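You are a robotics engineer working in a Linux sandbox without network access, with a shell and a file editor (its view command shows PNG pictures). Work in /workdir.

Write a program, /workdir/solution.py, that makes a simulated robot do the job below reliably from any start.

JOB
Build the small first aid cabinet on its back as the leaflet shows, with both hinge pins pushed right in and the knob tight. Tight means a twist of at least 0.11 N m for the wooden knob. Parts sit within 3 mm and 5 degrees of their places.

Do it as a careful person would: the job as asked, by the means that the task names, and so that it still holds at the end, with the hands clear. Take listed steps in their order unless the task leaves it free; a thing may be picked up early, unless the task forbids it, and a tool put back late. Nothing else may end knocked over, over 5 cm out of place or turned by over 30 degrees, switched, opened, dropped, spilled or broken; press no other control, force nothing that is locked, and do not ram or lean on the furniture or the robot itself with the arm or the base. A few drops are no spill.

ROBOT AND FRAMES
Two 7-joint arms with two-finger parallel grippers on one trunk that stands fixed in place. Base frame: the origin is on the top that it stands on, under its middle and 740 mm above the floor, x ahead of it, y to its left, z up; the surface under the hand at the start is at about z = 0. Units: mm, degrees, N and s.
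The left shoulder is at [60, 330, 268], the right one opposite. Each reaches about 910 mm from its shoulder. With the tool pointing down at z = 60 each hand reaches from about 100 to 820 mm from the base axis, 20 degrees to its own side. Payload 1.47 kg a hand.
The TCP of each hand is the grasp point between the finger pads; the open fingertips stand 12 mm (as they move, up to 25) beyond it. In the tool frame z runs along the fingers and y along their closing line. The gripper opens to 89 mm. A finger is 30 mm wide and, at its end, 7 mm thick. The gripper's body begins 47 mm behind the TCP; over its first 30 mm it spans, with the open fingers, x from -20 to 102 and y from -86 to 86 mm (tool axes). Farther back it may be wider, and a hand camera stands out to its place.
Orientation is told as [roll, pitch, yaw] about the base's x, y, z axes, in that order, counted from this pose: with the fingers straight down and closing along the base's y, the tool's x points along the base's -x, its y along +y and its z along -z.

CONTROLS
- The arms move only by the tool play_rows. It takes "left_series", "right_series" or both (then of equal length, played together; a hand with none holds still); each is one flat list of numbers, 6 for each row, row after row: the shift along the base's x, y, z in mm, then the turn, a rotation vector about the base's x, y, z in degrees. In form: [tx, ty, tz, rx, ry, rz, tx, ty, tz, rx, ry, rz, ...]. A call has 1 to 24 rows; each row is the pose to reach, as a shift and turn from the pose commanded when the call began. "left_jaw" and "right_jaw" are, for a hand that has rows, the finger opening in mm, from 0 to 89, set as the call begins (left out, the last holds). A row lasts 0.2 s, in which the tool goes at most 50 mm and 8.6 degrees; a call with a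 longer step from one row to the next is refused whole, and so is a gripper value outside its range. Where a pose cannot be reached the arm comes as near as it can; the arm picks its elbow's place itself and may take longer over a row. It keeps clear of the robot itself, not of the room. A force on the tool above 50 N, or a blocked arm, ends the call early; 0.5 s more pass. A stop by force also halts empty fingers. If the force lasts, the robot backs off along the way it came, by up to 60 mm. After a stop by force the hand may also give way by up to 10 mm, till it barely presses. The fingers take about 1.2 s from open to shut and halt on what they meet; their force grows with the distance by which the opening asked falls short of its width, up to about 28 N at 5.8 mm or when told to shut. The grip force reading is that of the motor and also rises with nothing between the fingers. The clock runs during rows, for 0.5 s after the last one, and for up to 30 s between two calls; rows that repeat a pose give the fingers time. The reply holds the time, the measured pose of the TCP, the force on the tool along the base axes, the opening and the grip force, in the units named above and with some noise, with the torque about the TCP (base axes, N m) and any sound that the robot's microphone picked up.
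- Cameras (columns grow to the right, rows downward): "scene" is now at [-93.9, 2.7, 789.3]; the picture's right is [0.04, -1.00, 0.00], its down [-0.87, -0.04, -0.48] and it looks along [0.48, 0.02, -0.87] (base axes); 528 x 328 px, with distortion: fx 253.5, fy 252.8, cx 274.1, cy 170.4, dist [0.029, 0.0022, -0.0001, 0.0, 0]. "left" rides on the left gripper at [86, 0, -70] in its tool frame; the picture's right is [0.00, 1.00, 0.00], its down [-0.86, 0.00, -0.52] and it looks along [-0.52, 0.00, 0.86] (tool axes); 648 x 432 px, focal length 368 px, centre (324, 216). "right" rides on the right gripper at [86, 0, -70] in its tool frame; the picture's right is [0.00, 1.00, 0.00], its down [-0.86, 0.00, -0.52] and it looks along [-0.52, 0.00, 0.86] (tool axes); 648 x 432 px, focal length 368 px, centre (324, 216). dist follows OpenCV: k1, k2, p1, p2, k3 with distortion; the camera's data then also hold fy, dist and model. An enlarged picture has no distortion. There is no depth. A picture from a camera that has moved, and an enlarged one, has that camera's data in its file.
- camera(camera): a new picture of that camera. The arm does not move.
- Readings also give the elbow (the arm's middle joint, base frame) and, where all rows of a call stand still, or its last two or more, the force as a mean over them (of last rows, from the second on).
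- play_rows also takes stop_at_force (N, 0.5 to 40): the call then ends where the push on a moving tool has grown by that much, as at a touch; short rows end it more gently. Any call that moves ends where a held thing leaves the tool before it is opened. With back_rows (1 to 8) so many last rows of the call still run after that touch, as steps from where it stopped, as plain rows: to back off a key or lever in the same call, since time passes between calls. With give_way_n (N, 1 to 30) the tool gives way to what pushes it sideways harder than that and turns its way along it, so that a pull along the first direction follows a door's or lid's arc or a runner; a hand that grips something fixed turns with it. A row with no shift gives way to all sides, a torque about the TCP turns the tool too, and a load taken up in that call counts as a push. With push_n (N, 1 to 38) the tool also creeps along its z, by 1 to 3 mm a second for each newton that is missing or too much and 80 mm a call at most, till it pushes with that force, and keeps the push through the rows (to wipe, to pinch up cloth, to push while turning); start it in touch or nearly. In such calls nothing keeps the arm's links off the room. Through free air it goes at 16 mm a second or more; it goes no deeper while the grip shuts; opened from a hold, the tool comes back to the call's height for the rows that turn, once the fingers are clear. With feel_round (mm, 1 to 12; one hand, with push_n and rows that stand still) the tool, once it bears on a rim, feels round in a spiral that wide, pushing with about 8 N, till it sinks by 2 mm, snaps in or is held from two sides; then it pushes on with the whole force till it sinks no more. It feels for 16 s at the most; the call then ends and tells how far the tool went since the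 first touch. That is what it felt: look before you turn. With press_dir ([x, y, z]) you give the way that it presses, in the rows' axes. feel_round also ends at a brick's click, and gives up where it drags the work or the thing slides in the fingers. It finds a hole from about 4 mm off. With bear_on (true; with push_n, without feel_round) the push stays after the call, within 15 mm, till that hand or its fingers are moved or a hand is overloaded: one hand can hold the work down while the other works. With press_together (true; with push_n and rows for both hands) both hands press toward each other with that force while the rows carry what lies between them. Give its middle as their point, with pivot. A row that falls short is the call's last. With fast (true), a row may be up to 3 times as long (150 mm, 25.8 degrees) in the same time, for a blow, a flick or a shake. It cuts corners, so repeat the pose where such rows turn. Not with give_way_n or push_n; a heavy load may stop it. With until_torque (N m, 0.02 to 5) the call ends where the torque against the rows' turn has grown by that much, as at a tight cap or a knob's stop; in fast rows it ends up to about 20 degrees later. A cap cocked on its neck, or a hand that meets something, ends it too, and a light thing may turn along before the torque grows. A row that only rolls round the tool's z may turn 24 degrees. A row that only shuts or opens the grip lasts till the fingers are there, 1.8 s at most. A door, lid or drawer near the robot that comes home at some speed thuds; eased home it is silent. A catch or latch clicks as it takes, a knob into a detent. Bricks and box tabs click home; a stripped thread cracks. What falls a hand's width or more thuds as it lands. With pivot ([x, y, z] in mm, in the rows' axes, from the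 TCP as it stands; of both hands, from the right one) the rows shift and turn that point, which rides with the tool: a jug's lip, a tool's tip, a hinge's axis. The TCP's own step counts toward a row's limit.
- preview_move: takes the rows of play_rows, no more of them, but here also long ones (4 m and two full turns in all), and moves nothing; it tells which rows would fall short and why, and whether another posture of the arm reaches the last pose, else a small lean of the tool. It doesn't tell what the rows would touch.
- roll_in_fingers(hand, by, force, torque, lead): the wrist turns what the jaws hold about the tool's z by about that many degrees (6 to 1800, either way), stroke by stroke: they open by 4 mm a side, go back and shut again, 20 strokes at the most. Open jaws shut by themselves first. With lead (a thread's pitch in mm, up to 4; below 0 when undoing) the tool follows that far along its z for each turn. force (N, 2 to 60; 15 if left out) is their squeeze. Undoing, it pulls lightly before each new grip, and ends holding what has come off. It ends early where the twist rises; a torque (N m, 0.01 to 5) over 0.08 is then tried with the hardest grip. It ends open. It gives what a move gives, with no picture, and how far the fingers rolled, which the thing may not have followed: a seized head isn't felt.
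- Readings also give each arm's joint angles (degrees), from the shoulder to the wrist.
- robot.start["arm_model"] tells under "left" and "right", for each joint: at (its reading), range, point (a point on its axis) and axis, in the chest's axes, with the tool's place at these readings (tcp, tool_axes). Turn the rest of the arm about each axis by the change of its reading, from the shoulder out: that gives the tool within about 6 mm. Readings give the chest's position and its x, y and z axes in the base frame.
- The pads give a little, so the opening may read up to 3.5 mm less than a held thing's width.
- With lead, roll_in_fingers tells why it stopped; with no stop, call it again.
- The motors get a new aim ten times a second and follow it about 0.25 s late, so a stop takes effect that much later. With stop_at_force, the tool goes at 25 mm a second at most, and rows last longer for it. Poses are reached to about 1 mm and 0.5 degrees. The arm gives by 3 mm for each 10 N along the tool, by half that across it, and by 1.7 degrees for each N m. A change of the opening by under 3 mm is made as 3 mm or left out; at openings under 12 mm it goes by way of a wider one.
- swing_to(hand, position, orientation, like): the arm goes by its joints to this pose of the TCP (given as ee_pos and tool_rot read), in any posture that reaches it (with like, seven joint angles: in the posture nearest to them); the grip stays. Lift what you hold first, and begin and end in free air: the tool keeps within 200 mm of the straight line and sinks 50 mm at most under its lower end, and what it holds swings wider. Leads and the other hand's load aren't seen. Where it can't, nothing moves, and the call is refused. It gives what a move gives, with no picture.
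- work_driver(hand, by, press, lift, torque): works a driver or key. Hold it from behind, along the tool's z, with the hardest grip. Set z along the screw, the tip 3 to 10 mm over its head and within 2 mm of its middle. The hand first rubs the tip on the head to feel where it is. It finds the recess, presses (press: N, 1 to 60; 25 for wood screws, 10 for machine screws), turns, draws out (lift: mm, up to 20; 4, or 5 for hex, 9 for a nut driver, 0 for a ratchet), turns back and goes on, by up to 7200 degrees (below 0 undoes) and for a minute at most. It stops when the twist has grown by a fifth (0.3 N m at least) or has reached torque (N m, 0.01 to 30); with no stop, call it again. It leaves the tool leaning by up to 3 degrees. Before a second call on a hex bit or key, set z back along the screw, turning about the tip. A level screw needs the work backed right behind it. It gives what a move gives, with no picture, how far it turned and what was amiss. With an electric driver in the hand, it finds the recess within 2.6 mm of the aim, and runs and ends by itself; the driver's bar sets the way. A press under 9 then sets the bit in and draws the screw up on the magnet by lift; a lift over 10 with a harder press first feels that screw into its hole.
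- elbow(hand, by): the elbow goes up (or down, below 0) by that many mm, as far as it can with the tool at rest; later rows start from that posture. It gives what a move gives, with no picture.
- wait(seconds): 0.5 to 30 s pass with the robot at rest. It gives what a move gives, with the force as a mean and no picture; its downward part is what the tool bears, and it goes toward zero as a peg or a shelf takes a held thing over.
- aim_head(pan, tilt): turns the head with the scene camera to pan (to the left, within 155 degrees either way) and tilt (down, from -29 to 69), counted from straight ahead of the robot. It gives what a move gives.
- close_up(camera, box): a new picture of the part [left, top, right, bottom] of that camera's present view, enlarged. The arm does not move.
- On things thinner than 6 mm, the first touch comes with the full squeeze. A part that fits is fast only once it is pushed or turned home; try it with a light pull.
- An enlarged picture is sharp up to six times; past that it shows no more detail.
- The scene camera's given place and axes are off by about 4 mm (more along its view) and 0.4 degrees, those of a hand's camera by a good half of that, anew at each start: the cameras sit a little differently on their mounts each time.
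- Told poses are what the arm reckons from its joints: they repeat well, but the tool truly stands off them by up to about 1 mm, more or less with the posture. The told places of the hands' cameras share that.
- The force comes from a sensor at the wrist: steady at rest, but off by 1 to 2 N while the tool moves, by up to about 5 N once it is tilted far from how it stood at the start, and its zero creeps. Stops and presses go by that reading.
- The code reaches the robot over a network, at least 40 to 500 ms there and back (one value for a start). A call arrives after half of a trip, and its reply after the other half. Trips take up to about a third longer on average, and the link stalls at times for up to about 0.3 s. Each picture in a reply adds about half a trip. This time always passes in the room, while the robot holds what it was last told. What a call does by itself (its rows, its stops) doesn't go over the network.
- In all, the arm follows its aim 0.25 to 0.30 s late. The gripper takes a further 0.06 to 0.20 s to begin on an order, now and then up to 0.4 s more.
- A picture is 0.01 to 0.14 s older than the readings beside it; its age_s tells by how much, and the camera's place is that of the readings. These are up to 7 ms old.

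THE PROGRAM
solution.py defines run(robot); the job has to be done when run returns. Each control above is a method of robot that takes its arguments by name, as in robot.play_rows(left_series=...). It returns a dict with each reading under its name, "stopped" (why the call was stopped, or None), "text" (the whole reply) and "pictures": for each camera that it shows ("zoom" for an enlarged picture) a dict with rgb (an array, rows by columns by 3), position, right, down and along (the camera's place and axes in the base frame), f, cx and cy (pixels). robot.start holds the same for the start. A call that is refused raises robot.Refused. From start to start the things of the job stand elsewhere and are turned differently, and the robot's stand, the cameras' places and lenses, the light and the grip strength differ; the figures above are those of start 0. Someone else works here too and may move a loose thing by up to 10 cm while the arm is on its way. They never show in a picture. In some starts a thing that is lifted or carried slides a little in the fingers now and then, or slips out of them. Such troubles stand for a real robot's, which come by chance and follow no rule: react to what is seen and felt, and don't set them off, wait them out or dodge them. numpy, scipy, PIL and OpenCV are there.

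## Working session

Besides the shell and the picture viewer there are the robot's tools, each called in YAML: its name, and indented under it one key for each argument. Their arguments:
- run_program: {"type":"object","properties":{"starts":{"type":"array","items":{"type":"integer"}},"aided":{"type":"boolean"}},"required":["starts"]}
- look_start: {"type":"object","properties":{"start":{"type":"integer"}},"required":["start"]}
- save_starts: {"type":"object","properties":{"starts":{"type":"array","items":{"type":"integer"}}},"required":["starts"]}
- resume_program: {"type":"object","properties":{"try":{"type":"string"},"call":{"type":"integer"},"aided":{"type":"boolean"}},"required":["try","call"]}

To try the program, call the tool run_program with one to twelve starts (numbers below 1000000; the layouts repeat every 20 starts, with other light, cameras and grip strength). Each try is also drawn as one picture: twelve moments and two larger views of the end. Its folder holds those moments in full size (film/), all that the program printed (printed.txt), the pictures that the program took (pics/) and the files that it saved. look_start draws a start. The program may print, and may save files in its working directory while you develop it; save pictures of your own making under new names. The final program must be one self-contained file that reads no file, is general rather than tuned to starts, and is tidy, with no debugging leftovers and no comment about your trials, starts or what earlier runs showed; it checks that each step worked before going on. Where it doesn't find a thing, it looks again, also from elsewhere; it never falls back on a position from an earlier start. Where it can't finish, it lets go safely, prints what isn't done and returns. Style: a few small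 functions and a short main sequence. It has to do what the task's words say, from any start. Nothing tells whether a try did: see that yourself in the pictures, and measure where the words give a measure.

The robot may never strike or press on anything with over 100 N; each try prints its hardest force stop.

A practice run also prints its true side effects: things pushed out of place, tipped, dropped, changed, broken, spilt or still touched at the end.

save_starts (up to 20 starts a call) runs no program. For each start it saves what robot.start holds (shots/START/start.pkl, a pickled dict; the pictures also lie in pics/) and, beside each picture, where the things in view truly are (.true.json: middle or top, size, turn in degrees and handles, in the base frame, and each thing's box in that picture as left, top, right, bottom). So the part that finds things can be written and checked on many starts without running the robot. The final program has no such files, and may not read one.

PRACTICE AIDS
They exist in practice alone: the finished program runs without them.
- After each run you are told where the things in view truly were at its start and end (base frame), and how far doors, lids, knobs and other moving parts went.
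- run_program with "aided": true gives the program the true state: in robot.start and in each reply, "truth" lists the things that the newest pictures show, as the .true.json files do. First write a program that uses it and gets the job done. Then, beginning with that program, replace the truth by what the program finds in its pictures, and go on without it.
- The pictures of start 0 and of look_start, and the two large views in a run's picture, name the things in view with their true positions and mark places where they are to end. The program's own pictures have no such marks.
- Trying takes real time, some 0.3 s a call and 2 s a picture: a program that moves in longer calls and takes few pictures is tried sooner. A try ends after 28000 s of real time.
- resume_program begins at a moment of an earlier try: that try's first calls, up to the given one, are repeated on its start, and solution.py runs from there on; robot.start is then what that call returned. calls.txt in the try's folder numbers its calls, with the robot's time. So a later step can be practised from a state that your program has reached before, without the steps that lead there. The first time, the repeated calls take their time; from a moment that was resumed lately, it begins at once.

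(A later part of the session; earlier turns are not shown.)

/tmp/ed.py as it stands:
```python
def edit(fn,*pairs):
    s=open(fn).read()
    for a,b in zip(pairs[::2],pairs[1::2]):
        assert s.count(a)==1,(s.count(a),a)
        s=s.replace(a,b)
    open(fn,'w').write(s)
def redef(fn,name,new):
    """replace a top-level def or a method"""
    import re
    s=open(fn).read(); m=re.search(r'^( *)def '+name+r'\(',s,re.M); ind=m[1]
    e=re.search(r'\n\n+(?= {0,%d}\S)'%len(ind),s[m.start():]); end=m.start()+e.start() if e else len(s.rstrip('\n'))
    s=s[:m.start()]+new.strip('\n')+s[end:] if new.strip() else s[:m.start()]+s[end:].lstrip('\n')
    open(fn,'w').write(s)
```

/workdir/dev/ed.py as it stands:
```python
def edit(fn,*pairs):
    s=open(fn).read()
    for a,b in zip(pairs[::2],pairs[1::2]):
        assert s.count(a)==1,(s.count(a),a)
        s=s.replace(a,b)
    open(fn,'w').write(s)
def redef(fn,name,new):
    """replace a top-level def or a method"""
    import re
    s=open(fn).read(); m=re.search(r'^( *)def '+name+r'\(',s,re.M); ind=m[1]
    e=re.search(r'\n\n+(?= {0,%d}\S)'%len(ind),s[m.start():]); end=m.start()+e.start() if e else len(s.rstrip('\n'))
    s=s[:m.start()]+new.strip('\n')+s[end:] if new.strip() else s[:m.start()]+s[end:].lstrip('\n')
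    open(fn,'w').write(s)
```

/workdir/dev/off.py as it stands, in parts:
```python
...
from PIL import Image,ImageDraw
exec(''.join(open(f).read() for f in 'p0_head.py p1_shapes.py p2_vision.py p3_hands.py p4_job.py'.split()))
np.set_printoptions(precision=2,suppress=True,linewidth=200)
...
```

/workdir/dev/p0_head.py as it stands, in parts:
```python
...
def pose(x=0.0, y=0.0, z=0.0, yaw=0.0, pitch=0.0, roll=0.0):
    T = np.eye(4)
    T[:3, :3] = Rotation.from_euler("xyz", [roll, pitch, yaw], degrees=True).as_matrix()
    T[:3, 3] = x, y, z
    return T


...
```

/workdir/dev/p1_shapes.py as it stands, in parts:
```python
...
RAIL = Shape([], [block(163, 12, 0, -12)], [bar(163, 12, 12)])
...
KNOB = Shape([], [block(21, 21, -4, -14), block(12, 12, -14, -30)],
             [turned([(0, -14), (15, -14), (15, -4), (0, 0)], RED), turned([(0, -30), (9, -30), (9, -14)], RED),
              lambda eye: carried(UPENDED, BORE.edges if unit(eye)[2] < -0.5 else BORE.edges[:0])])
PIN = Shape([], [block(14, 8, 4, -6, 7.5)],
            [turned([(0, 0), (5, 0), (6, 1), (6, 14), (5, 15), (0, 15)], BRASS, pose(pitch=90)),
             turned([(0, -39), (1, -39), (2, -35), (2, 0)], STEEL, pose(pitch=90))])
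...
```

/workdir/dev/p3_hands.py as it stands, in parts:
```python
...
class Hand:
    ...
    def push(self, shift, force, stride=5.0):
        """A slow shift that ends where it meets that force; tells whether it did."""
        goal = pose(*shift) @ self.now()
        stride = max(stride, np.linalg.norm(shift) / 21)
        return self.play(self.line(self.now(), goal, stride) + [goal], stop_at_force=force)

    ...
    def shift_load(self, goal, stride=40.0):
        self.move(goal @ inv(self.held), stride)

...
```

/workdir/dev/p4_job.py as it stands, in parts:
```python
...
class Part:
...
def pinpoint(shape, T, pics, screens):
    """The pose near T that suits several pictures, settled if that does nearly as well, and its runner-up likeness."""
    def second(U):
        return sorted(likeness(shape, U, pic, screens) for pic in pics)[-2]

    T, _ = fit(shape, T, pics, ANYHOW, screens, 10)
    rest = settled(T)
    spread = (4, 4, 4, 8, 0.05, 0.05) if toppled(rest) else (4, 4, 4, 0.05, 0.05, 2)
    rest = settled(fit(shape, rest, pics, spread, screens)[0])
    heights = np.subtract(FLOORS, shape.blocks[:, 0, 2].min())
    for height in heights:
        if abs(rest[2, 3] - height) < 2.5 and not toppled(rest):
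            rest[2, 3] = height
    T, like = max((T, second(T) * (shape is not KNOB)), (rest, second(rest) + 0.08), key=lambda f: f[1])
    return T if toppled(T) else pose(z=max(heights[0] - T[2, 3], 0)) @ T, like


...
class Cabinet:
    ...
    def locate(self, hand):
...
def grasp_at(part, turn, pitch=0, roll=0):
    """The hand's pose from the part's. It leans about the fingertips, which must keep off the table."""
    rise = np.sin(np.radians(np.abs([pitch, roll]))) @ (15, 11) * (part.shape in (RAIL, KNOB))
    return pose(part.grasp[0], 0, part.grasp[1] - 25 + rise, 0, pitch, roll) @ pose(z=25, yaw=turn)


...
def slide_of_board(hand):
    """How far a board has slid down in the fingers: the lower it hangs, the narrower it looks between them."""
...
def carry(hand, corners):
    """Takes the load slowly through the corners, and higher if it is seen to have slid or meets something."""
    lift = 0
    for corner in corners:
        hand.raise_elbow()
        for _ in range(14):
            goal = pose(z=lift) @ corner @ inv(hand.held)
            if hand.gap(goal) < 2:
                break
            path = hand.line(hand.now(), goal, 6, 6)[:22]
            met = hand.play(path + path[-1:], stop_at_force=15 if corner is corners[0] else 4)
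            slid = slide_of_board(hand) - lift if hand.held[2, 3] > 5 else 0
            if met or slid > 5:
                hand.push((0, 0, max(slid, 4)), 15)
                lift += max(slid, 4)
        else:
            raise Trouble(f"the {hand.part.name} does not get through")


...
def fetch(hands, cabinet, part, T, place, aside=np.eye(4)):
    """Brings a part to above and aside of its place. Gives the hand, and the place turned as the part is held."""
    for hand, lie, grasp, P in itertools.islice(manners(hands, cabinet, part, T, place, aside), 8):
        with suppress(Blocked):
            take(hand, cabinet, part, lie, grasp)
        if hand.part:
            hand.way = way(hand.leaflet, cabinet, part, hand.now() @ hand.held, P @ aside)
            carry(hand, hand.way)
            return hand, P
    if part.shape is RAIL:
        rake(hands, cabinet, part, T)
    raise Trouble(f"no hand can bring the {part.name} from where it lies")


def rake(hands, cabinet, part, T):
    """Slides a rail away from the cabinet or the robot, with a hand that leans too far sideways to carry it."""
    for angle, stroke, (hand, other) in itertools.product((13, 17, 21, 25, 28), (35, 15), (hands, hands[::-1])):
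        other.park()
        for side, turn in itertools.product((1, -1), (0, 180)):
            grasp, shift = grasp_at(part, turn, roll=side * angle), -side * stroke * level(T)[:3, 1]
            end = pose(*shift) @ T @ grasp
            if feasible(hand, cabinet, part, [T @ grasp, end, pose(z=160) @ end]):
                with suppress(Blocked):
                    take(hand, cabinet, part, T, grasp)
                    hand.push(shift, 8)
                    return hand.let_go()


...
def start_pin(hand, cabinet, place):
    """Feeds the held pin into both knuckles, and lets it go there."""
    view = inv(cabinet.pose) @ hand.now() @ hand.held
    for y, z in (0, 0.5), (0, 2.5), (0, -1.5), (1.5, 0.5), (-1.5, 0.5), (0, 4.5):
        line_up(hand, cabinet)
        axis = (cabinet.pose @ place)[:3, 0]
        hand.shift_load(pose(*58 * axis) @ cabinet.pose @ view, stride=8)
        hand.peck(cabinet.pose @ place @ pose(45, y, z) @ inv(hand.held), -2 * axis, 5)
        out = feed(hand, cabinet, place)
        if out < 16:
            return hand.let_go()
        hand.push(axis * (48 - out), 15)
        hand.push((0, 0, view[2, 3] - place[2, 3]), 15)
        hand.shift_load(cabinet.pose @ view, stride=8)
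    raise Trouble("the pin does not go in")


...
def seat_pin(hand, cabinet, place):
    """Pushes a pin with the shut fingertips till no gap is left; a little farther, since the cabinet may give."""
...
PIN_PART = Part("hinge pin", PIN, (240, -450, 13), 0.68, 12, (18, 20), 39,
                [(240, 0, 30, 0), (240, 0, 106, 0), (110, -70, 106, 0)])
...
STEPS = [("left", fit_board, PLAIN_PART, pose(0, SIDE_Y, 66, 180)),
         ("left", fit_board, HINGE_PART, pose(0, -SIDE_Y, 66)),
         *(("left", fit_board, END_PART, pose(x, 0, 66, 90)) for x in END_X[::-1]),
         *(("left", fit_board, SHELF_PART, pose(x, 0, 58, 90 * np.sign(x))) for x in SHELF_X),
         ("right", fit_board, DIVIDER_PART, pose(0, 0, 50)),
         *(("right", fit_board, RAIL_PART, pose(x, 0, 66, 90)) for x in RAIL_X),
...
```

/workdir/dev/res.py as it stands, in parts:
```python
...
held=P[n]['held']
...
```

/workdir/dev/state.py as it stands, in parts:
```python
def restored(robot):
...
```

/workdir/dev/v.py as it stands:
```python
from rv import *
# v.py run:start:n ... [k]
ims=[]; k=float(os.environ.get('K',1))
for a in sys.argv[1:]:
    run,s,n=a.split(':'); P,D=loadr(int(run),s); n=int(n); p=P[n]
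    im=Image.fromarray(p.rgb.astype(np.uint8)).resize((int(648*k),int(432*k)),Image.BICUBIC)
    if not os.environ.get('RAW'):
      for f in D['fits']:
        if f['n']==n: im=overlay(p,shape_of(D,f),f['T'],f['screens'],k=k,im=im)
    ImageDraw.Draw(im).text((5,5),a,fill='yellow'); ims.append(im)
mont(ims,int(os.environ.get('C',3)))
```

resume_program:
  try: "073_start415"
  call: 269
  aided: true

```text
start 415: the program ran to its end; ended at 518 s after 23 calls; force stops 0; side effects: cab shelf1 is still touched; picture: runs/074_start415/film.png
truly, at the start (base frame, mm): cabinet back panel middle [381.0, 24.0, 6.0], turned -92.0 degrees; hinge side middle [299.0, 302.0, 47.0], turned -166.0 degrees; plain side middle [311.0, 253.0, 41.0], turned -166.0 degrees; end board middle [259.0, 467.0, 46.0], turned -76.0 degrees; grooved shelf middle [280.0, 381.0, 42.0], turned -76.0 degrees; end board middle [270.0, 424.0, 46.0], turned -76.0 degrees; grooved shelf middle [290.0, 339.0, 42.0], turned -76.0 degrees; divider middle [318.0, -431.0, 30.0], turned -7.0 degrees; guard rail middle [178.0, 103.0, 6.0], turned 17.0 degrees; guard rail middle [150.0, -81.0, 6.0], turned -9.0 degrees; guard rail middle [242.0, 36.0, 6.0], turned 9.0 degrees; glazed cabinet door middle [360.0, -238.0, 30.0], turned 180.0 degrees; hinge pin middle [179.0, -413.0, 13.0], turned -97.0 degrees; hinge pin middle [224.0, -419.0, 13.0], turned -97.0 degrees; wooden knob middle [538.0, -359.0, 15.0], turned -100.0 degrees; leaflet middle [620.0, 159.0, 133.0], turned -90.0 degrees
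truly, at the end (base frame, mm): cabinet back panel middle [381.0, 21.0, 6.0], turned -91.0 degrees; hinge side middle [291.0, 23.0, 46.0], turned -91.0 degrees; plain side middle [464.0, 19.0, 40.0], turned 89.0 degrees; end board middle [378.0, -105.0, 45.0], turned -91.0 degrees; grooved shelf middle [306.0, 322.0, 42.0], turned -88.0 degrees; end board middle [385.0, 147.0, 45.0], turned -91.0 degrees; grooved shelf middle [373.0, 174.0, 101.0], turned -88.0 degrees; divider middle [318.0, -431.0, 30.0], turned -7.0 degrees; guard rail middle [178.0, 103.0, 6.0], turned 17.0 degrees; guard rail middle [150.0, -81.0, 6.0], turned -9.0 degrees; guard rail middle [242.0, 36.0, 6.0], turned 9.0 degrees; glazed cabinet door middle [360.0, -238.0, 30.0], turned 180.0 degrees; hinge pin middle [179.0, -413.0, 13.0], turned -97.0 degrees; hinge pin middle [224.0, -419.0, 13.0], turned -97.0 degrees; wooden knob middle [538.0, -359.0, 15.0], turned -100.0 degrees; board stand middle [308.0, 299.0, 15.0], turned -88.0 degrees
end 517.6 12 pics
```

```bash
cd /workdir/dev; ./lg 74 415 0 9999 | cut -c1-170; C=4 K=0.7 RAW=1 python3 v.py 74:415:0 74:415:1 74:415:2 74:415:3 74:415:5 74:415:7 74:415:9 74:415:11
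```

```text
 0.0 PIC 0 left [364.4 233.8 82.7 0. 0.1 -177.9]
 0.0 INHAND shelf 0 [8.8 0.5 -49.2] tilt 10
 496.6 l n=3 touch=15 goal [364.4 233.8 90.7 0. 0.1 -177.9] err [-0.68 0.43 -0.2 0.1 0. 0.1] F [0.4 -0.2 0.5] M [-0.05 0.01 0.] w 11.9 q7 9.8 
 496.6 PIC 1 left [365.1 233.4 90.5 0.1 0.1 -177.8]
 496.6 INHAND shelf 1 [12.5 -1.2 -64.] tilt 3
 496.6 SLID shelf 40
 498.5 l n=3 touch=15 goal [365.1 233.4 98.5 0.1 0.1 -177.8] err [0.89 -0.33 -0.1 -0.1 -0. -0.] F [-0.2 0. -0.4] M [0. -0.04 0.] w 11.9 q7 9.4 
 498.5 PIC 2 left [364.2 233.7 98.4 0. 0.1 -177.8]
 498.5 INHAND shelf 2 [11.6 -0.8 -63.9] tilt 3
 498.5 SLID shelf 40
 500.3 l n=3 touch=15 goal [364.2 233.7 108.4 0. 0.1 -177.8] err [-0.1 -0.1 -0.2 0. 0. 0.] F [-0.4 0.3 -0.9] M [-0.02 -0.08 0.] w 11.9 q7 9.1 
 500.3 PIC 3 left [364.3 233.8 108.2 0. 0.1 -177.8]
 500.3 INHAND shelf 3 [11.7 -0.7 -63.7] tilt 3
 500.3 SLID shelf 40
 502.4 l n=4 touch=15 goal [364.3 233.8 118.2 0. 0.1 -177.8] err [-0.7 -0.07 -0. 0. 0. 0.] F [-0.1 0.2 -0.5] M [-0.03 -0.03 0.] w 11.9 q7 8.8 
 502.4 PIC 4 left [365. 233.9 118.2 0. 0.1 -177.8]
 502.4 INHAND shelf 4 [12.4 -0.6 -63.7] tilt 3
 502.4 SLID shelf 40
 504.2 l n=3 touch=15 goal [365. 233.9 128.2 0. 0.1 -177.8] err [0.51 0.28 0.5 0. 0. 0.] F [0.1 0.6 -1.1] M [-0.07 0. 0.] w 11.9 q7 7.8 
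 504.2 PIC 5 left [364.5 233.6 128.7 0. 0.1 -177.8]
 504.2 INHAND shelf 5 [11.9 -0.9 -64.2] tilt 3
 504.2 SLID shelf 40
 506.3 l n=4 touch=4 goal [370. 225.1 128.7 0. 0.1 -177.8] err [0.1 0.1 -0.4 0. 0. -0.1] F [-0.4 -0.1 -0.3] M [0.03 -0.07 -0.01] w 11.9 q7 9.3 
 506.3 PIC 6 left [369.9 225. 128.3 0. 0.1 -177.9]
 506.3 INHAND shelf 6 [12.3 -0.5 -63.8] tilt 3
 506.3 SLID shelf 40
 508.3 l n=4 touch=4 goal [375.4 216.5 128.3 0. 0.1 -177.9] err [-0.51 -0.18 -0.1 -0. -0. 0.1] F [0. 0.4 -0.9] M [-0.06 -0.01 -0.01] w 11.9 q7 10.8 
 508.3 PIC 7 left [375.9 216.7 128.2 0. 0.1 -177.8]
 508.3 INHAND shelf 7 [12.3 -0.8 -63.7] tilt 3
 508.3 SLID shelf 40
 510.4 l n=4 touch=4 goal [381.4 208.2 128.2 0. 0.1 -177.8] err [0.01 0.2 -0.2 0. 0. 0.] F [-0.3 0.3 -0.2] M [-0.04 -0.05 -0.01] w 11.9 q7 12.5 
 510.4 PIC 8 left [381.4 208. 128. 0. 0.1 -177.8]
 510.4 INHAND shelf 8 [11.8 -0.5 -63.5] tilt 2
 510.4 SLID shelf 40
 512.4 l n=4 touch=4 goal [386.9 199.5 128. 0. 0.1 -177.8] err [0.48 -0.42 0.2 0. -0.1 -0.] F [-0.5 0. -0.8] M [0.02 -0.07 0.] w 11.9 q7 14.1 
 512.4 PIC 9 left [386.4 199.9 128.2 0. 0. -177.8]
 512.4 INHAND shelf 9 [11.7 -0.6 -62.7] tilt 2
 512.4 SLID shelf 40
 514.9 l n=6 touch=15 goal [386.4 199.9 148.2 0. 0. -177.8] err [-0.09 0.3 -0.3 0. 0. -0.] F [0. -0.3 -0.5] M [0.06 0. -0.01] w 11.9 q7 13.4 
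 514.9 PIC 10 left [386.5 199.6 147.9 0. 0. -177.8]
 514.9 INHAND shelf 10 [11.8 -0.9 -62.4] tilt 2
 514.9 SLID shelf 40
 517.6 l n=11 touch=4 goal [386.5 149.6 147.9 0. 0. -177.8] err [-0.53 -24.3 0. 0.1 -0.1 -0.2] F [-0.2 0.3 -0.7] M [-0.04 -0.04 0.] w 11.9 q7 17.3 STOP7 by as much as was
 517.6 PIC 11 left [386.1 173.9 147.9 0.1 -0.1 -178.]
 517.6 INHAND shelf 11 [12.3 -0.6 -62.4] tilt 3
 517.6 SLID shelf 40
```

View /workdir/pics/a.png

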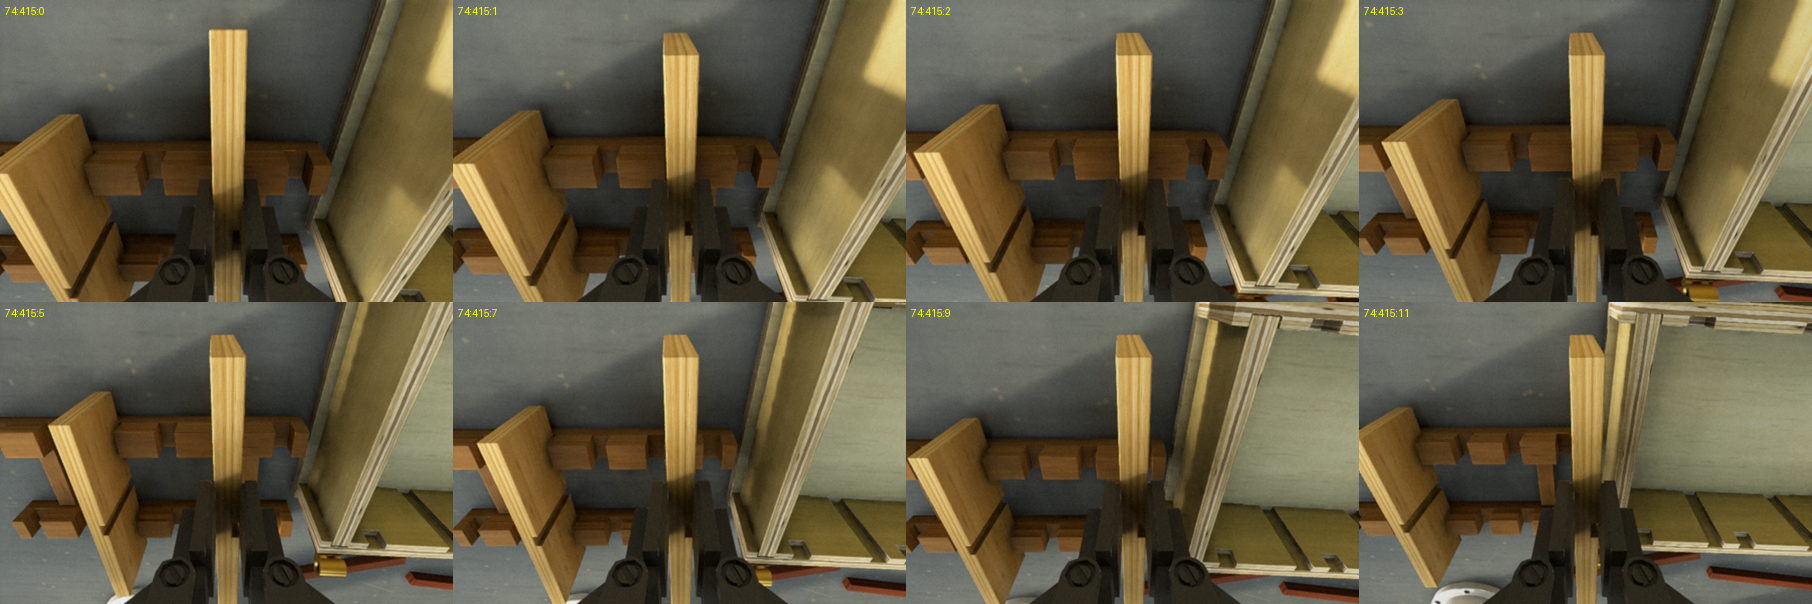

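```bash
cd /workdir/dev; grep -n "take right hinge pin" /workdir/runs/073_start405/log.txt | head -3; W=170 ./lg 73 405 1050 1560 'pin|PIN|TROUBLE|HUNTED' | grep -v "pinp\|cand\|offset" | head -90; grep -n "PIN" p1_shapes.py
```

```text
875: 1068.8 >> take right hinge pin
1004: 1196.8 >> take right hinge pin
1272: 1466.3 >> take right hinge pin
 1064.1 >> find right hinge pin
 1068.8 >> take right hinge pin
 1074.6 FIT straddle PIN pic 111 moved [0.09 1.62 -0.24 0. 0. 0.89] like 0.83 -> [264.74 -479.79 12.69 0. 0. -103.24]
 1115.5 INHAND hinge pin 112 [-12.5 0.1 -6.4] tilt 17
 1123.2 INHAND hinge pin 113 [-11.9 -0.1 -7.3] tilt 17
 1124.8 INHAND hinge pin 114 [-12.1 -0.4 -6.4] tilt 17
 1126.4 INHAND hinge pin 115 [-12.5 0.1 -7.1] tilt 18
 1128.0 INHAND hinge pin 116 [-12. -0.6 -7.8] tilt 18
 1129.5 INHAND hinge pin 117 [-11.5 0.5 -8.] tilt 19
 1131.2 INHAND hinge pin 118 [-11.5 -0.4 -8.3] tilt 20
 1132.7 INHAND hinge pin 119 [-11.5 -0.2 -8.1] tilt 20
 1134.3 INHAND hinge pin 120 [-11.8 -0.3 -8.5] tilt 20
 1152.0 FIT pin_gap PIN pic 122 moved [-0.73 0.24 -0.02 -0. 0. 0.] like 0.12 -> [287.31 -191.78 83.46 -0. 0. -89.89]
 1152.0 LIKE PIN 122 0.18
 1152.0 TROUBLE the pin does not go right in
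 1176.1 FIT pin_gap PIN pic 124 moved [-0.4 0.01 -0.02 0. 0. 0.] like 0.12 -> [287.24 -191.97 83.58 0. 0. -89.9]
 1176.1 LIKE PIN 124 0.16
 1176.1 >> hunt right hinge pin
 1196.8 HUNTED hinge pin [313.6 -222.6 6.9 0.5 -11.7 119.2] truth [([320.0, -233.0, 5.0], 119.0, 159)]
 1196.8 >> take right hinge pin
 1210.4 FIT straddle PIN pic 128 moved [1.11 -0.76 -0.03 -0. 0. 0.44] like 0.98 -> [313.74 -221.25 7.12 0.44 -11.7 119.6]
 1247.0 INHAND hinge pin 129 [-13.4 -0.3 0.8] tilt 158
 1254.7 INHAND hinge pin 130 [-13.7 -0.2 1.3] tilt 158
 1256.0 INHAND hinge pin 131 [-13.2 0.1 0.8] tilt 158
 1264.6 INHAND hinge pin 132 [-13.3 0.3 0.7] tilt 158
 1272.1 INHAND hinge pin 133 [-14. -0.6 1.] tilt 158
 1273.3 INHAND hinge pin 134 [-13.9 -0.4 1.3] tilt 158
 1282.1 INHAND hinge pin 135 [-13.9 0.1 0.9] tilt 158
 1289.8 INHAND hinge pin 136 [-13.9 -0.4 1.1] tilt 158
 1291.4 INHAND hinge pin 137 [-14.1 -0.4 -0.2] tilt 159
 1293.1 INHAND hinge pin 138 [-13.5 0.5 0.1] tilt 159
 1294.8 INHAND hinge pin 139 [-14.3 -0.5 0.1] tilt 159
 1296.1 INHAND hinge pin 140 [-13.9 -0.3 0.] tilt 159
 1305.3 INHAND hinge pin 141 [-13.1 0.2 0.7] tilt 159
 1312.9 INHAND hinge pin 142 [-13.6 -0.6 0.7] tilt 159
 1314.2 INHAND hinge pin 143 [-13.1 -0.2 0.2] tilt 159
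 1322.8 INHAND hinge pin 144 [-13.5 -0.6 0.3] tilt 159
 1330.4 INHAND hinge pin 145 [-13.7 -0.1 0.7] tilt 159
 1331.6 INHAND hinge pin 146 [-13.1 0.1 1.2] tilt 159
 1340.3 INHAND hinge pin 147 [-13.4 -0.1 0.2] tilt 159
 1347.7 INHAND hinge pin 148 [-14.1 0.5 0.7] tilt 159
 1349.3 INHAND hinge pin 149 [-13.5 -0. 1.2] tilt 159
 1350.9 INHAND hinge pin 150 [-13.5 0.1 1.1] tilt 159
 1352.5 INHAND hinge pin 151 [-12.9 0.2 2.2] tilt 158
 1354.1 INHAND hinge pin 152 [-13.7 -0.1 2.2] tilt 157
 1355.7 INHAND hinge pin 153 [-12.8 0.1 3.8] tilt 156
 1357.2 INHAND hinge pin 154 [-13.2 -0.6 4.] tilt 156
 1359.0 INHAND hinge pin 155 [-12.7 -0.4 3.9] tilt 156
 1377.7 FIT pin_gap PIN pic 157 moved [0.2 0.36 0.01 0. -0. -0.01] like 0.12 -> [283.68 -189.51 83.62 0. -0. -90.81]
 1377.7 LIKE PIN 157 0.17
 1377.7 TROUBLE the pin does not go right in
 1400.3 FIT pin_gap PIN pic 159 moved [0.14 0.09 -0.02 -0. 0. 0.01] like 0.13 -> [283.02 -189.65 83.65 0. 0. -90.8]
 1400.3 LIKE PIN 159 0.19
 1400.3 >> find right hinge pin
 1466.3 >> take right hinge pin
 1475.5 FIT straddle PIN pic 170 moved [0.47 -1.52 -0.25 -0. 0. -1.47] like 0.82 -> [220.47 -469.38 12.72 -0. 0. -103.8]
 1514.0 INHAND hinge pin 171 [-12.5 -0.5 0.1] tilt 0
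 1521.6 INHAND hinge pin 172 [-12.7 -0.6 0.9] tilt 1
 1523.2 INHAND hinge pin 173 [-13.6 0.2 0.1] tilt 0
 1524.8 INHAND hinge pin 174 [-13.2 -0.6 0.2] tilt 0
 1526.4 INHAND hinge pin 175 [-13.1 0.2 -0.] tilt 0
 1528.0 INHAND hinge pin 176 [-13.2 0.2 0.1] tilt 0
 1529.6 INHAND hinge pin 177 [-13.3 -0.5 0.2] tilt 0
 1531.2 INHAND hinge pin 178 [-13.2 -0. 0.1] tilt 0
 1532.8 INHAND hinge pin 179 [-13.2 0.1 0.1] tilt 0
 1551.0 FIT pin_gap PIN pic 181 moved [-1.01 0.71 -0.23 -0. -0.02 0.06] like 0.99 -> [283.9 -145.67 83.41 -0. -0.02 -90.84]
 1551.0 LIKE PIN 181 1.00
117:PIN = Shape([], [block(14, 8, 4, -6, 7.5)],
```

```bash
cd /workdir/dev; W=200 ./lg 73 405 1066 1137 | grep -v "pinp\|cand" | head -70; sed -n 100,130p p1_shapes.py; C=4 K=0.75 RAW=1 python3 v.py 73:405:111 73:405:112 73:405:116 73:405:120 73:405:128 73:405:129 73:405:171 73:405:179
```

```text
 1066.1 r n=1 {'right_jaw': 89.0} goal [310.1 -499.4 299.7 0.2 -0.2 -89.9] err [0.1 0. 0.2 0. -0. -0.] F [-0.1 0.4 0.4] M [-0.07 -0.02 -0.01] w 88.3 q7 -123.6 
 1067.6 r n=4 goal [238.31 -450.94 203.97 0. 21. -90.] err [0.18 -0.11 -0.86 -0.17 0.1 0.19] F [0.1 -0.4 0.3] M [0.01 0.02 0.01] w 88.3 q7 -135.3 
 1068.8 r n=3 goal [238.31 -450.94 203.97 0. 21. -90.] err [0.05 0.19 0.59 -0.06 0.1 -0.37] F [0.2 -0.3 0.3] M [0.01 0.03 0.01] w 88.7 q7 -134.9 
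 1068.8 PIC 110 right [238.5 -451.2 204.5 -0.2 21.1 -90.4]
 1068.8 >> take right hinge pin
 1071.6 r n=1 {'right_jaw': 22.0} goal [238.5 -451.2 204.5 -0.2 21.1 -90.4] err [0.56 -0.1 0.22 0. -0. -0.] F [0.2 -0.2 0.8] M [-0.04 0.03 0.01] w 21.7 q7 -134.9 
 1073.0 r n=4 goal [263.68 -477.36 190. -0. 0. -104.13] err [-0.33 0.25 0.5 -0.1 -0. 0.03] F [-0.1 0.5 0.4] M [-0.09 -0.02 -0.01] w 21.7 q7 -112.7 
 1074.6 r n=5 goal [263.68 -477.36 97.93 0. 0. -104.13] err [0.18 -0.55 -0.43 0. 0. 0.13] F [-0.1 -0.1 0.2] M [-0.01 -0.01 0.01] w 21.7 q7 -113.0 
 1074.6 PIC 111 right [263.1 -477.4 97.5 0. 0. -104.]
 1074.6 FIT straddle PIN pic 111 moved [0.09 1.62 -0.24 0. 0. 0.89] like 0.83 -> [264.74 -479.79 12.69 0. 0. -103.24]
 1076.0 r n=3 goal [260.61 -497.31 87.69 0. 0. -103.24] err [0.21 0.35 0.01 -0. -0. -0.26] F [0.2 0.1 0.5] M [-0.03 0.02 -0.01] w 21.7 q7 -116.1 
 1079.2 r n=13 touch=6 goal [260.9 -497.6 32.7 0. 0. -103.5] err [-0.12 0.07 0.7 0. -0.1 0.] F [0.1 -0.1 0.4] M [0. 0.01 -0.01] w 21.7 q7 -115.7 
 1080.6 r n=1 {'right_jaw': 0.0} goal [260.61 -497.31 32.69 0. 0. -103.24] err [0.05 0.2 -0.69 -0. -0. 0.24] F [0. -0.1 0.5] M [0. 0.01 0.] w 12.0 q7 -116.2 
 1082.5 r n=6 touch=15 goal [260.8 -497.4 60.77 0. -0. -103.] err [-0.63 0.06 0.23 -0. 0. 0.] F [0. 0.1 0.1] M [-0.04 -0.01 0.] w 11.6 q7 -115.9 
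 1088.6 r n=23 touch=4 goal [323.43 -380.89 60.88 0. -0. -96.38] err [0.27 -0.5 -0.48 -0.1 0.1 -0.32] F [-0.2 -0.1 0.] M [-0.01 -0.03 -0.02] w 11.6 q7 -101.0 
 1094.5 r n=23 touch=4 goal [383.12 -270.03 60.75 -0. 0. -90.07] err [-0.13 0.47 0.45 0.3 0.1 0.27] F [0.2 -0.2 0.] M [-0.01 0.03 0.] w 11.6 q7 -85.1 
 1095.5 r n=2 touch=4 goal [385.86 -264.98 60.77 -0. -0. -89.77] err [-0.08 -0.76 0.13 -0.2 0.1 -0.03] F [-0.2 0.1 -0.1] M [-0.04 -0.04 0.] w 11.6 q7 -83.9 
 1100.3 r n=14 touch=4 goal [385.86 -264.98 136.77 0. -0. -89.77] err [0.22 0.84 0.03 -0.1 -0.4 -0.03] F [-0.1 -0.3 -0.3] M [0.02 -0.01 -0.01] w 11.6 q7 -87.9 
 1107.2 r n=23 touch=4 goal [323.88 -150.86 136.73 -0.01 -0.05 -89.77] err [-0.06 0.12 -0.53 0.01 0.15 -0.03] F [-0.1 -0.1 -0.1] M [-0.01 -0.03 -0.01] w 11.6 q7 -72.0 
 1108.8 r n=4 touch=4 goal [315.34 -135.26 136.77 0. -0. -89.77] err [0.03 -0.14 0.73 0. 0.1 -0.03] F [0. -0.3 0.1] M [0.01 -0.01 0.] w 11.6 q7 -70.4 
 1113.1 r n=7 touch=4 goal [288.42 -155.37 136.77 -0. -0. -89.77] err [0.23 0.18 -0.57 0.1 0.1 0.07] F [0. 0.1 0.1] M [-0.03 0. 0.] w 11.6 q7 -59.7 
 1113.9 r n=1 {'right_jaw': 0.0} goal [288.6 -155.6 136.2 0.1 0.1 -89.7] err [-0.1 0.1 -0. -0. -0. -0.] F [0.3 -0.1 -0.2] M [0. 0.04 0.] w 11.6 q7 -59.7 
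 1115.5 r n=5 goal [288.57 -133.51 144.24 0.1 0.1 -89.7] err [0.08 -0.57 0.46 0.1 -0. 0.] F [-0.1 0. 0.] M [-0.02 -0.01 -0.01] w 11.6 q7 -56.9 
 1115.5 PIC 112 right [288. -133.6 144.7 0.2 0.1 -89.7]
 1115.5 INHAND hinge pin 112 [-12.5 0.1 -6.4] tilt 17
 1115.5 FIT refit joined pic 112 moved [0.87 -0.12 0.1 0.02 -0.01 -0.14] like 0.87 -> [384.7 -7.81 11.55 0.02 -0.01 -89.91]
 1118.9 r n=13 goal [288.22 -214.24 136.2 0.1 0.1 -89.84] err [0.16 -0.32 -0.2 0. -0. -0.26] F [0.2 0.4 0.1] M [-0.09 0.04 0.] w 11.6 q7 -66.9 
 1121.8 r n=6 touch=5 goal [288.03 -209.01 103.27 -0. -0. -89.91] err [-0.51 0.18 -0.37 -0.2 -0.1 0.11] F [-0.1 0. -0.1] M [-0.02 -0.02 0.] w 11.6 q7 -66.2 
 1121.8 offset hinge pin [42.52 0.07 0.1 -0.2 -0.1 0.11] feed
 1123.2 r n=4 touch=3.5 goal [288.19 -203.5 102.9 -0.2 -0.1 -89.8] err [0.4 0.11 -0.2 -0.1 -0. 0.] F [-0.2 -0.2 0.3] M [0. -0.04 0.] w 11.6 q7 -65.5 
 1123.2 PIC 113 right [288.3 -203.9 102.7 -0.3 -0.1 -89.8]
 1123.2 INHAND hinge pin 113 [-11.9 -0.1 -7.3] tilt 17
 1123.2 FIT refit joined pic 113 moved [0.38 0. 0.19 -0. -0.01 -0.] like 0.89 -> [384.7 -8.19 11.65 -0. -0.01 -89.91]
 1123.2 offset hinge pin [37.54 0.15 -0.1 -0.3 -0.1 0.11] feed
 1124.8 r n=4 touch=3.5 goal [288.29 -198.9 102.7 -0.3 -0.1 -89.8] err [0.2 0.31 0.1 0.1 -0.1 -0.] F [0.4 -0.3 -0.8] M [-0.02 0.01 -0.02] w 11.6 q7 -64.8 
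 1124.8 PIC 114 right [288.6 -199.1 102.8 -0.2 -0.2 -89.8]
 1124.8 INHAND hinge pin 114 [-12.1 -0.4 -6.4] tilt 17
 1124.8 FIT refit joined pic 114 moved [-0.31 0. 0.17 -0. -0. 0.] like 0.89 -> [384.7 -7.88 11.63 -0. -0. -89.91]
 1124.8 offset hinge pin [33.08 0.49 -0.03 -0.2 -0.2 0.11] feed
 1126.4 r n=4 touch=3.5 goal [288.59 -194.1 102.8 -0.2 -0.2 -89.8] err [0.3 -0.49 -0.2 -0.1 -0.2 -0.] F [0.1 -1.3 -2.1] M [-0.18 0.03 0.] w 11.6 q7 -63.9 
 1126.4 PIC 115 right [288.1 -194.4 102.6 -0.3 -0.4 -89.8]
 1126.4 INHAND hinge pin 115 [-12.5 0.1 -7.1] tilt 18
 1126.4 FIT refit joined pic 115 moved [-0.18 0. 0.17 -0.01 -0. 0.] like 0.89 -> [384.71 -7.71 11.63 -0.01 -0. -89.91]
 1126.4 offset hinge pin [28.63 -0.04 -0.29 -0.3 -0.4 0.11] feed
 1128.0 r n=4 touch=3.5 goal [288.09 -189.4 102.6 -0.3 -0.4 -89.8] err [-0.5 0.71 -0.29 0.1 0.1 0.] F [0.6 -0.6 -1.7] M [-0.07 -0.02 -0.03] w 11.6 q7 -63.2 
 1128.0 PIC 116 right [288.8 -188.9 102.3 -0.2 -0.3 -89.8]
 1128.0 INHAND hinge pin 116 [-12. -0.6 -7.8] tilt 18
 1128.0 FIT refit joined pic 116 moved [0.21 0. -0.29 -0. 0.01 0.] like 0.84 -> [384.71 -7.92 11.17 -0. 0.01 -89.9]
 1128.0 offset hinge pin [22.88 0.69 -0.56 -0.2 -0.3 0.1] feed
 1129.5 r n=4 touch=3.5 goal [288.79 -183.9 102.3 -0.2 -0.3 -89.8] err [0.5 -0.09 0.2 -0.1 -0.1 -0.] F [-0.5 -1.8 -2.1] M [-0.11 0. 0.01] w 11.6 q7 -62.6 
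 1129.5 PIC 117 right [288.7 -184.4 102.5 -0.3 -0.4 -89.8]
 1129.5 INHAND hinge pin 117 [-11.5 0.5 -8.] tilt 19
 1129.5 FIT refit joined pic 117 moved [0.34 0. -0.12 -0.01 0. 0.] like 0.86 -> [384.72 -8.26 11.34 -0.01 0. -89.9]
 1129.5 offset hinge pin [18.07 0.55 -0.39 -0.3 -0.4 0.1] feed
 1131.2 r n=4 touch=3.5 goal [288.69 -179.4 102.5 -0.3 -0.4 -89.8] err [0. -0.09 0.3 0. 0.1 0.] F [-0.1 -1.7 -2.4] M [-0.12 0.03 0.] w 11.6 q7 -61.9 
 1131.2 PIC 118 right [288.6 -179.4 102.8 -0.3 -0.3 -89.8]
 1131.2 INHAND hinge pin 118 [-11.5 -0.4 -8.3] tilt 20
 1131.2 FIT refit joined pic 118 moved [-0.26 0.01 0.27 -0.01 -0.01 0.] like 0.87 -> [384.72 -7.99 11.72 -0.01 -0.01 -89.9]
 1131.2 offset hinge pin [13.29 0.45 -0.06 -0.3 -0.3 0.1] feed
 1132.7 r n=4 touch=3.5 goal [288.59 -174.4 102.8 -0.3 -0.3 -89.8] err [-0. -0.19 -0.2 -0. -0. -0.] F [-0.2 -1.6 -1.9] M [-0.15 0. -0.01] w 11.6 q7 -61.2 
 1132.7 PIC 119 right [288.4 -174.4 102.6 -0.3 -0.3 -89.8]
 1132.7 INHAND hinge pin 119 [-11.5 -0.2 -8.1] tilt 20
 1132.7 FIT refit joined pic 119 moved [-0.21 0.01 0.57 -0.02 -0.01 0.] like 0.85 -> [384.73 -7.79 12.03 -0.02 -0.01 -89.9]
 1132.7 offset hinge pin [8.5 0.24 -0.26 -0.3 -0.3 0.1] feed
 1134.3 r n=4 touch=3.5 goal [288.39 -169.4 102.6 -0.3 -0.3 -89.8] err [-0.7 0.11 0.4 0.1 -0. 0.] F [-0.2 -1.6 -2.3] M [-0.13 -0.02 -0.01] w 11.6 q7 -60.4 
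 1134.3 PIC 120 right [288.5 -168.7 103. -0.2 -0.3 -89.8]
 1134.3 INHAND hinge pin 120 [-11.8 -0.3 -8.5] tilt 20
 1134.3 FIT refit joined pic 120 moved [-0.07 0. 0.04 -0.01 -0. 0.] like 0.81 -> [384.73 -7.72 11.49 -0.01 -0. -89.9]
 1134.3 offset hinge pin [2.86 0.38 0.14 -0.2 -0.3 0.1] feed
 1135.7 r n=1 {'right_jaw': 19.6} goal [288.5 -168.7 103. -0.2 -0.3 -89.8] err [-0. 0. 0. -0. -0. -0.] F [0.3 -0.2 0.3] M [0.01 0.03 -0.01] w 19.6 q7 -60.5 
PLAIN_SIDE = board(280, 12, 66, GROOVES + tuple(-x for x in RAIL_X))
END_BOARD = board(163, 12, 66)
SHELF = board(163, 12, 58, [0], 10, 4)
DIVIDER = board(79, 9, 50)
RAIL = Shape([], [block(163, 12, 0, -12)], [bar(163, 12, 12)])
CROSS = [apply(pose(yaw=yaw), (x, y, 0))[:2] for yaw in (0, 90, 180, 270) for x, y in ((33, -11), (33, 11), (11, 11))]
DOOR = Shape([outline(rectangle(280, 178)), outline(rectangle(200, 104)[::-1]), outline(CROSS, 12, GREEN),
              *(edge((x + 9 * s, -90, 2), (x + 9 * s, -97, 2), (s, 0, 0), SHINY, 1)
                for x in (-112.5, 112.5) for s in (-1, 1))],
             [*(block(280, 37, 0, -12, 0, y) for y in (-70.5, 70.5)), *(block(40, 178, 0, -12, x) for x in (-120, 120)),
              block(66, 22, 12, 0), block(22, 66, 12, 0),
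              *(block(18, 36, 2, -12, x, -85) for x in (-112.5, 112.5))])
BORE = Shape([outline([4.2 * pose(yaw=-yaw)[:2, 0] for yaw in range(0, 360, 20)])], [block(12, 12, 0, -16)])
UPENDED = pose(z=-30, pitch=180)
KNOB = Shape([], [block(21, 21, -4, -14), block(12, 12, -14, -30)],
             [turned([(0, -14), (15, -14), (15, -4), (0, 0)], RED), turned([(0, -30), (9, -30), (9, -14)], RED),
              lambda eye: carried(UPENDED, BORE.edges if unit(eye)[2] < -0.5 else BORE.edges[:0])])
PIN = Shape([], [block(14, 8, 4, -6, 7.5)],
            [turned([(0, 0), (5, 0), (6, 1), (6, 14), (5, 15), (0, 15)], BRASS, pose(pitch=90)),
             turned([(0, -39), (1, -39), (2, -35), (2, 0)], STEEL, pose(pitch=90))])
SHEET = carried(pose(pitch=-60), outline(rectangle(308, 420, 154), gap=20))


def joined(parts):
    """One shape from (shape, pose) pairs that stand square to each other."""
    edges, blocks = [], []
    for shape, T in parts:
        edges.append(carried(T, shape.edges))
        blocks.extend(np.sort(apply(T, shape.blocks), axis=1))
    return Shape(edges, blocks)
```

View /workdir/pics/a.png

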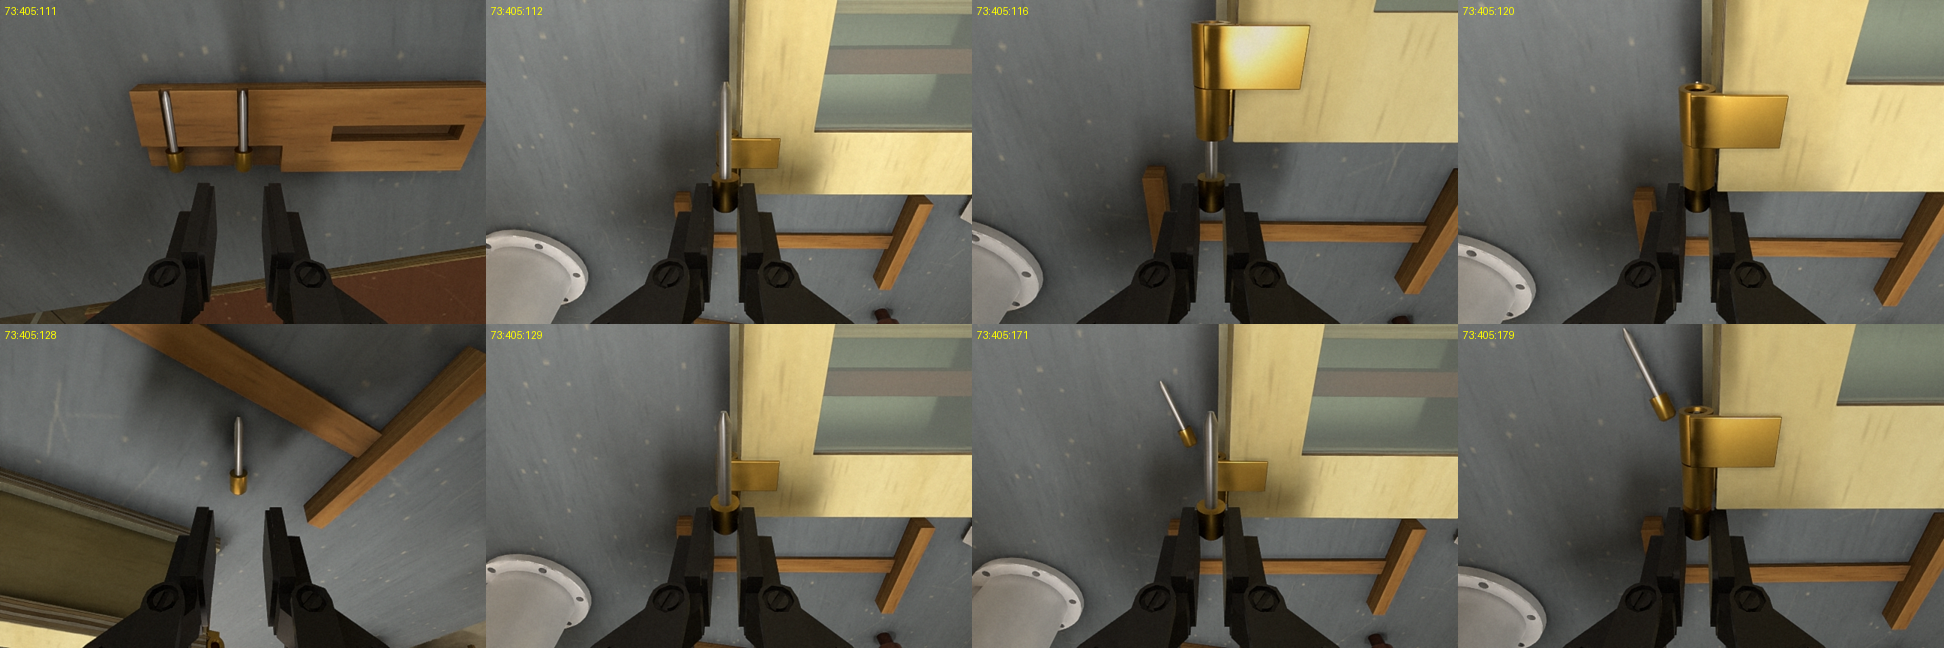

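```bash
cd /workdir/dev; W=190 ./lg 73 405 1560 9999 'TROUBLE|HUNTED|>> |FIT straddle|no reach|jaw.: 0' | head -60; grep -n "" /workdir/runs/073_start405/calls.txt | awk '$2>=1108 && $2<=1119' | cut -c1-100
```

```text
 1568.0 >> check right hinge pin
 1576.2 >> find right hinge pin
 1649.8 TROUBLE no hand can bring the hinge pin from where it lies
 1667.8 >> find right hinge pin
 1744.8 TROUBLE no hand can bring the hinge pin from where it lies
 1763.2 >> hunt right hinge pin
 1861.8 HUNTED hinge pin None truth []
 1861.8 >> hunt right hinge pin
 1888.0 HUNTED hinge pin [257.8 -121.4 6. 0. 0. -69.1] truth [([255.0, -109.0, 5.0], -66.0, 83)]
 1899.3 TROUBLE no hand can bring the hinge pin from where it lies
 1919.2 >> find right hinge pin
 1993.4 TROUBLE no hand can bring the hinge pin from where it lies
 2012.7 >> find right hinge pin
 2081.2 TROUBLE no hand can bring the hinge pin from where it lies
 2098.9 >> hunt right hinge pin
 2194.4 HUNTED hinge pin [250.3 -331.1 6. 0. 0. -107.8] truth []
 2194.4 no reach right [244.85 -348.29 26. 0. 0. 72.24]
 2194.4 >> take right hinge pin
 2208.5 FIT straddle PIN pic 260 moved [2.64 0.45 0.01 -0. -0. 2.75] like 0.43 -> [249.96 -333.8 6.01 -0. -0. -105.01]
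 2215.6 r n=1 {'right_jaw': 0.0} goal [245.3 -351.19 26.01 -0. -0. -105.01] err [-0.37 -0.1 -0.31 -0.1 0.2 0.11] F [0.1 0. 0.3] M [-0.04 0.05 0.01] w 14.4 q7 -38.0 
 2216.6 TROUBLE the fingers missed the hinge pin
 2244.3 >> hunt right hinge pin
 2261.1 HUNTED hinge pin [259.5 -119.1 6. 0. 0. -68.1] truth [([255.0, -109.0, 5.0], -66.0, 83)]
 2275.4 TROUBLE no hand can bring the hinge pin from where it lies
 2291.2 >> hunt right hinge pin
 2308.0 HUNTED hinge pin [259.5 -119.2 6. 0. 0. -68.2] truth [([255.0, -109.0, 5.0], -66.0, 83)]
 2321.8 TROUBLE no hand can bring the hinge pin from where it lies
 2340.0 >> find right hinge pin
 2397.0 TROUBLE no hand can bring the hinge pin from where it lies
 2413.4 >> hunt right hinge pin
 2470.1 HUNTED hinge pin [255.4 -328.1 6. 0. 0. -117.5] truth []
 2470.1 no reach right [247.07 -344.09 26. 0. 0. 62.47]
 2470.1 >> take right hinge pin
 2480.8 FIT straddle PIN pic 286 moved [-0.82 -1.07 0. 0. -0. -0.42] like 0.46 -> [254.82 -326.91 6. 0. -0. -117.96]
 2487.8 r n=1 {'right_jaw': 0.0} goal [246.38 -342.81 26. 0. -0. -117.96] err [-0.15 0.06 -0. -0. -0.2 -0.04] F [0.2 0.1 0.8] M [-0.07 0.09 -0.01] w 14.1 q7 -21.1 
 2488.8 TROUBLE the fingers missed the hinge pin
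 2488.8 TROUBLE the fingers missed the hinge pin
649:649 1108.8 s play_rows
650:650 1109.8 s elbow
651:651 1110.9 s elbow
652:652 1113.1 s play_rows
653:653 1113.9 s play_rows
654:654 1115.5 s play_rows
655:655 1115.6 s camera
656:656 1118.9 s play_rows
```

```bash
cd /workdir/dev; cat > /tmp/e.py <<'E'
from ed import *
f='p4_job.py'
edit(f,'''            slid = slide_of_board(hand) - lift if hand.held[2, 3] > 5 else 0
            if met or slid > 5:
                hand.push((0, 0, max(slid, 4)), 15)
                lift += max(slid, 4)
''','''            while (slid := slide_of_board(hand) - lift if hand.held[2, 3] > 5 else 0) > 5 or met:
                rise = max(1.25 * slid, 4)  # one end may hang lower still
                hand.push((0, 0, rise), 15)
                lift, met = lift + rise, False
''')
edit(f,'''        axis = (cabinet.pose @ place)[:3, 0]
        hand.shift_load(pose(*58''','''        axis = (cabinet.pose @ place)[:3, 0]
        hand.shift_load(cabinet.pose @ pose(0, 20, 34) @ place @ pose(31), stride=8)
        hand.push((0, 0, -25), 6)  # the door lifts the tip of a pin that has come to droop
        hand.shift_load(pose(*58''')
edit(f,"second(T) * (shape is not KNOB))","second(T) * (shape not in (PIN, KNOB)))")
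edit(f,"(part.shape in (RAIL, KNOB))","(part.shape in (RAIL, PIN, KNOB))")
edit(f,'''    if part.shape is RAIL:
        rake(''','''    if part.shape in (RAIL, PIN):
        rake(''')
edit(f,'"""Slides a rail away from the cabinet or the robot, with a hand that leans too far sideways to carry it."""',
 '"""Slides a thin part away from the cabinet or the robot, with a hand that leans too far sideways to carry it."""')
E
PYTHONPATH=/tmp python3 /tmp/e.py; python3 --version; python3 res.py 73 405 112
cat > x12.py <<'E'

def _run(robot):
    left,right,cabinet=restored(robot); h=right; h.part=PIN_PART; place=STEPS[11][3]
    start_pin(h,cabinet,place); cabinet.locate(h); seat_pin(h,cabinet,place)
E
./mk.sh devtools.py state.py x12.py
```

```text
Python 3.13.15
12 ['PANEL', 'PLAIN_SIDE', 'HINGE_SIDE', 'END_BOARD', 'END_BOARD', 'SHELF', 'SHELF', 'DIVIDER', 'RAIL', 'RAIL', 'RAIL', 'DOOR'] 1115.5 hinge pin
```

resume_program:
  try: "073_start405"
  call: 652
  aided: true

```text
start 405: the program ran to its end; ended at 1175 s after 49 calls; force stops 0; side effects: none; picture: runs/075_start405/film.png
truly, at the start (base frame, mm): cabinet back panel middle [384.0, -8.0, 6.0], turned -90.0 degrees; hinge side middle [356.0, 246.0, 47.0], turned 179.0 degrees; plain side middle [355.0, 195.0, 41.0], turned 179.0 degrees; end board middle [360.0, 415.0, 46.0], turned -91.0 degrees; grooved shelf middle [358.0, 327.0, 42.0], turned -91.0 degrees; end board middle [359.0, 371.0, 46.0], turned -91.0 degrees; grooved shelf middle [357.0, 283.0, 42.0], turned -91.0 degrees; divider middle [360.0, -489.0, 30.0], turned -13.0 degrees; guard rail middle [150.0, -1.0, 6.0], turned 7.0 degrees; guard rail middle [200.0, -125.0, 6.0], turned 0.0 degrees; guard rail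 middle [244.0, -39.0, 6.0], turned 7.0 degrees; glazed cabinet door middle [362.0, -273.0, 30.0], turned -180.0 degrees; hinge pin middle [267.0, -468.0, 13.0], turned -103.0 degrees; wooden knob middle [503.0, -420.0, 15.0], turned -102.0 degrees; door rest middle [362.0, -279.0, 9.0], turned 0.0 degrees; board stand middle [357.0, 305.0, 15.0], turned -91.0 degrees
truly, at the end (base frame, mm): cabinet back panel middle [384.0, -7.0, 6.0], turned -90.0 degrees; hinge side middle [293.0, -7.0, 46.0], turned -90.0 degrees; plain side middle [467.0, -6.0, 40.0], turned 90.0 degrees; end board middle [385.0, -133.0, 45.0], turned -90.0 degrees; grooved shelf middle [384.0, -49.0, 41.0], turned 90.0 degrees; end board middle [383.0, 119.0, 45.0], turned -90.0 degrees; grooved shelf middle [383.0, 36.0, 41.0], turned -89.0 degrees; divider middle [383.0, -6.0, 37.0], turned 90.0 degrees; guard rail middle [383.0, 94.0, 72.0], turned -90.0 degrees; guard rail middle [384.0, 10.0, 72.0], turned -90.0 degrees; guard rail middle [384.0, -74.0, 72.0], turned -90.0 degrees; glazed cabinet door middle [377.0, -7.0, 90.0], turned -90.0 degrees; hinge pin middle [223.0, -457.0, 13.0], turned -103.0 degrees; hinge pin middle [287.0, -135.0, 84.0], turned -90.0 degrees; door rest middle [362.0, -279.0, 9.0], turned 0.0 degrees; red knob middle [305.0, 515.0, 16.0], turned -90.0 degrees
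1157 GAP 1 pic 11 9.8 shift -0.1 truth 8.8
1175 GAP 1 pic 12 0 shift -1.3 truth 0.1
end 1175.1 13 pics
```

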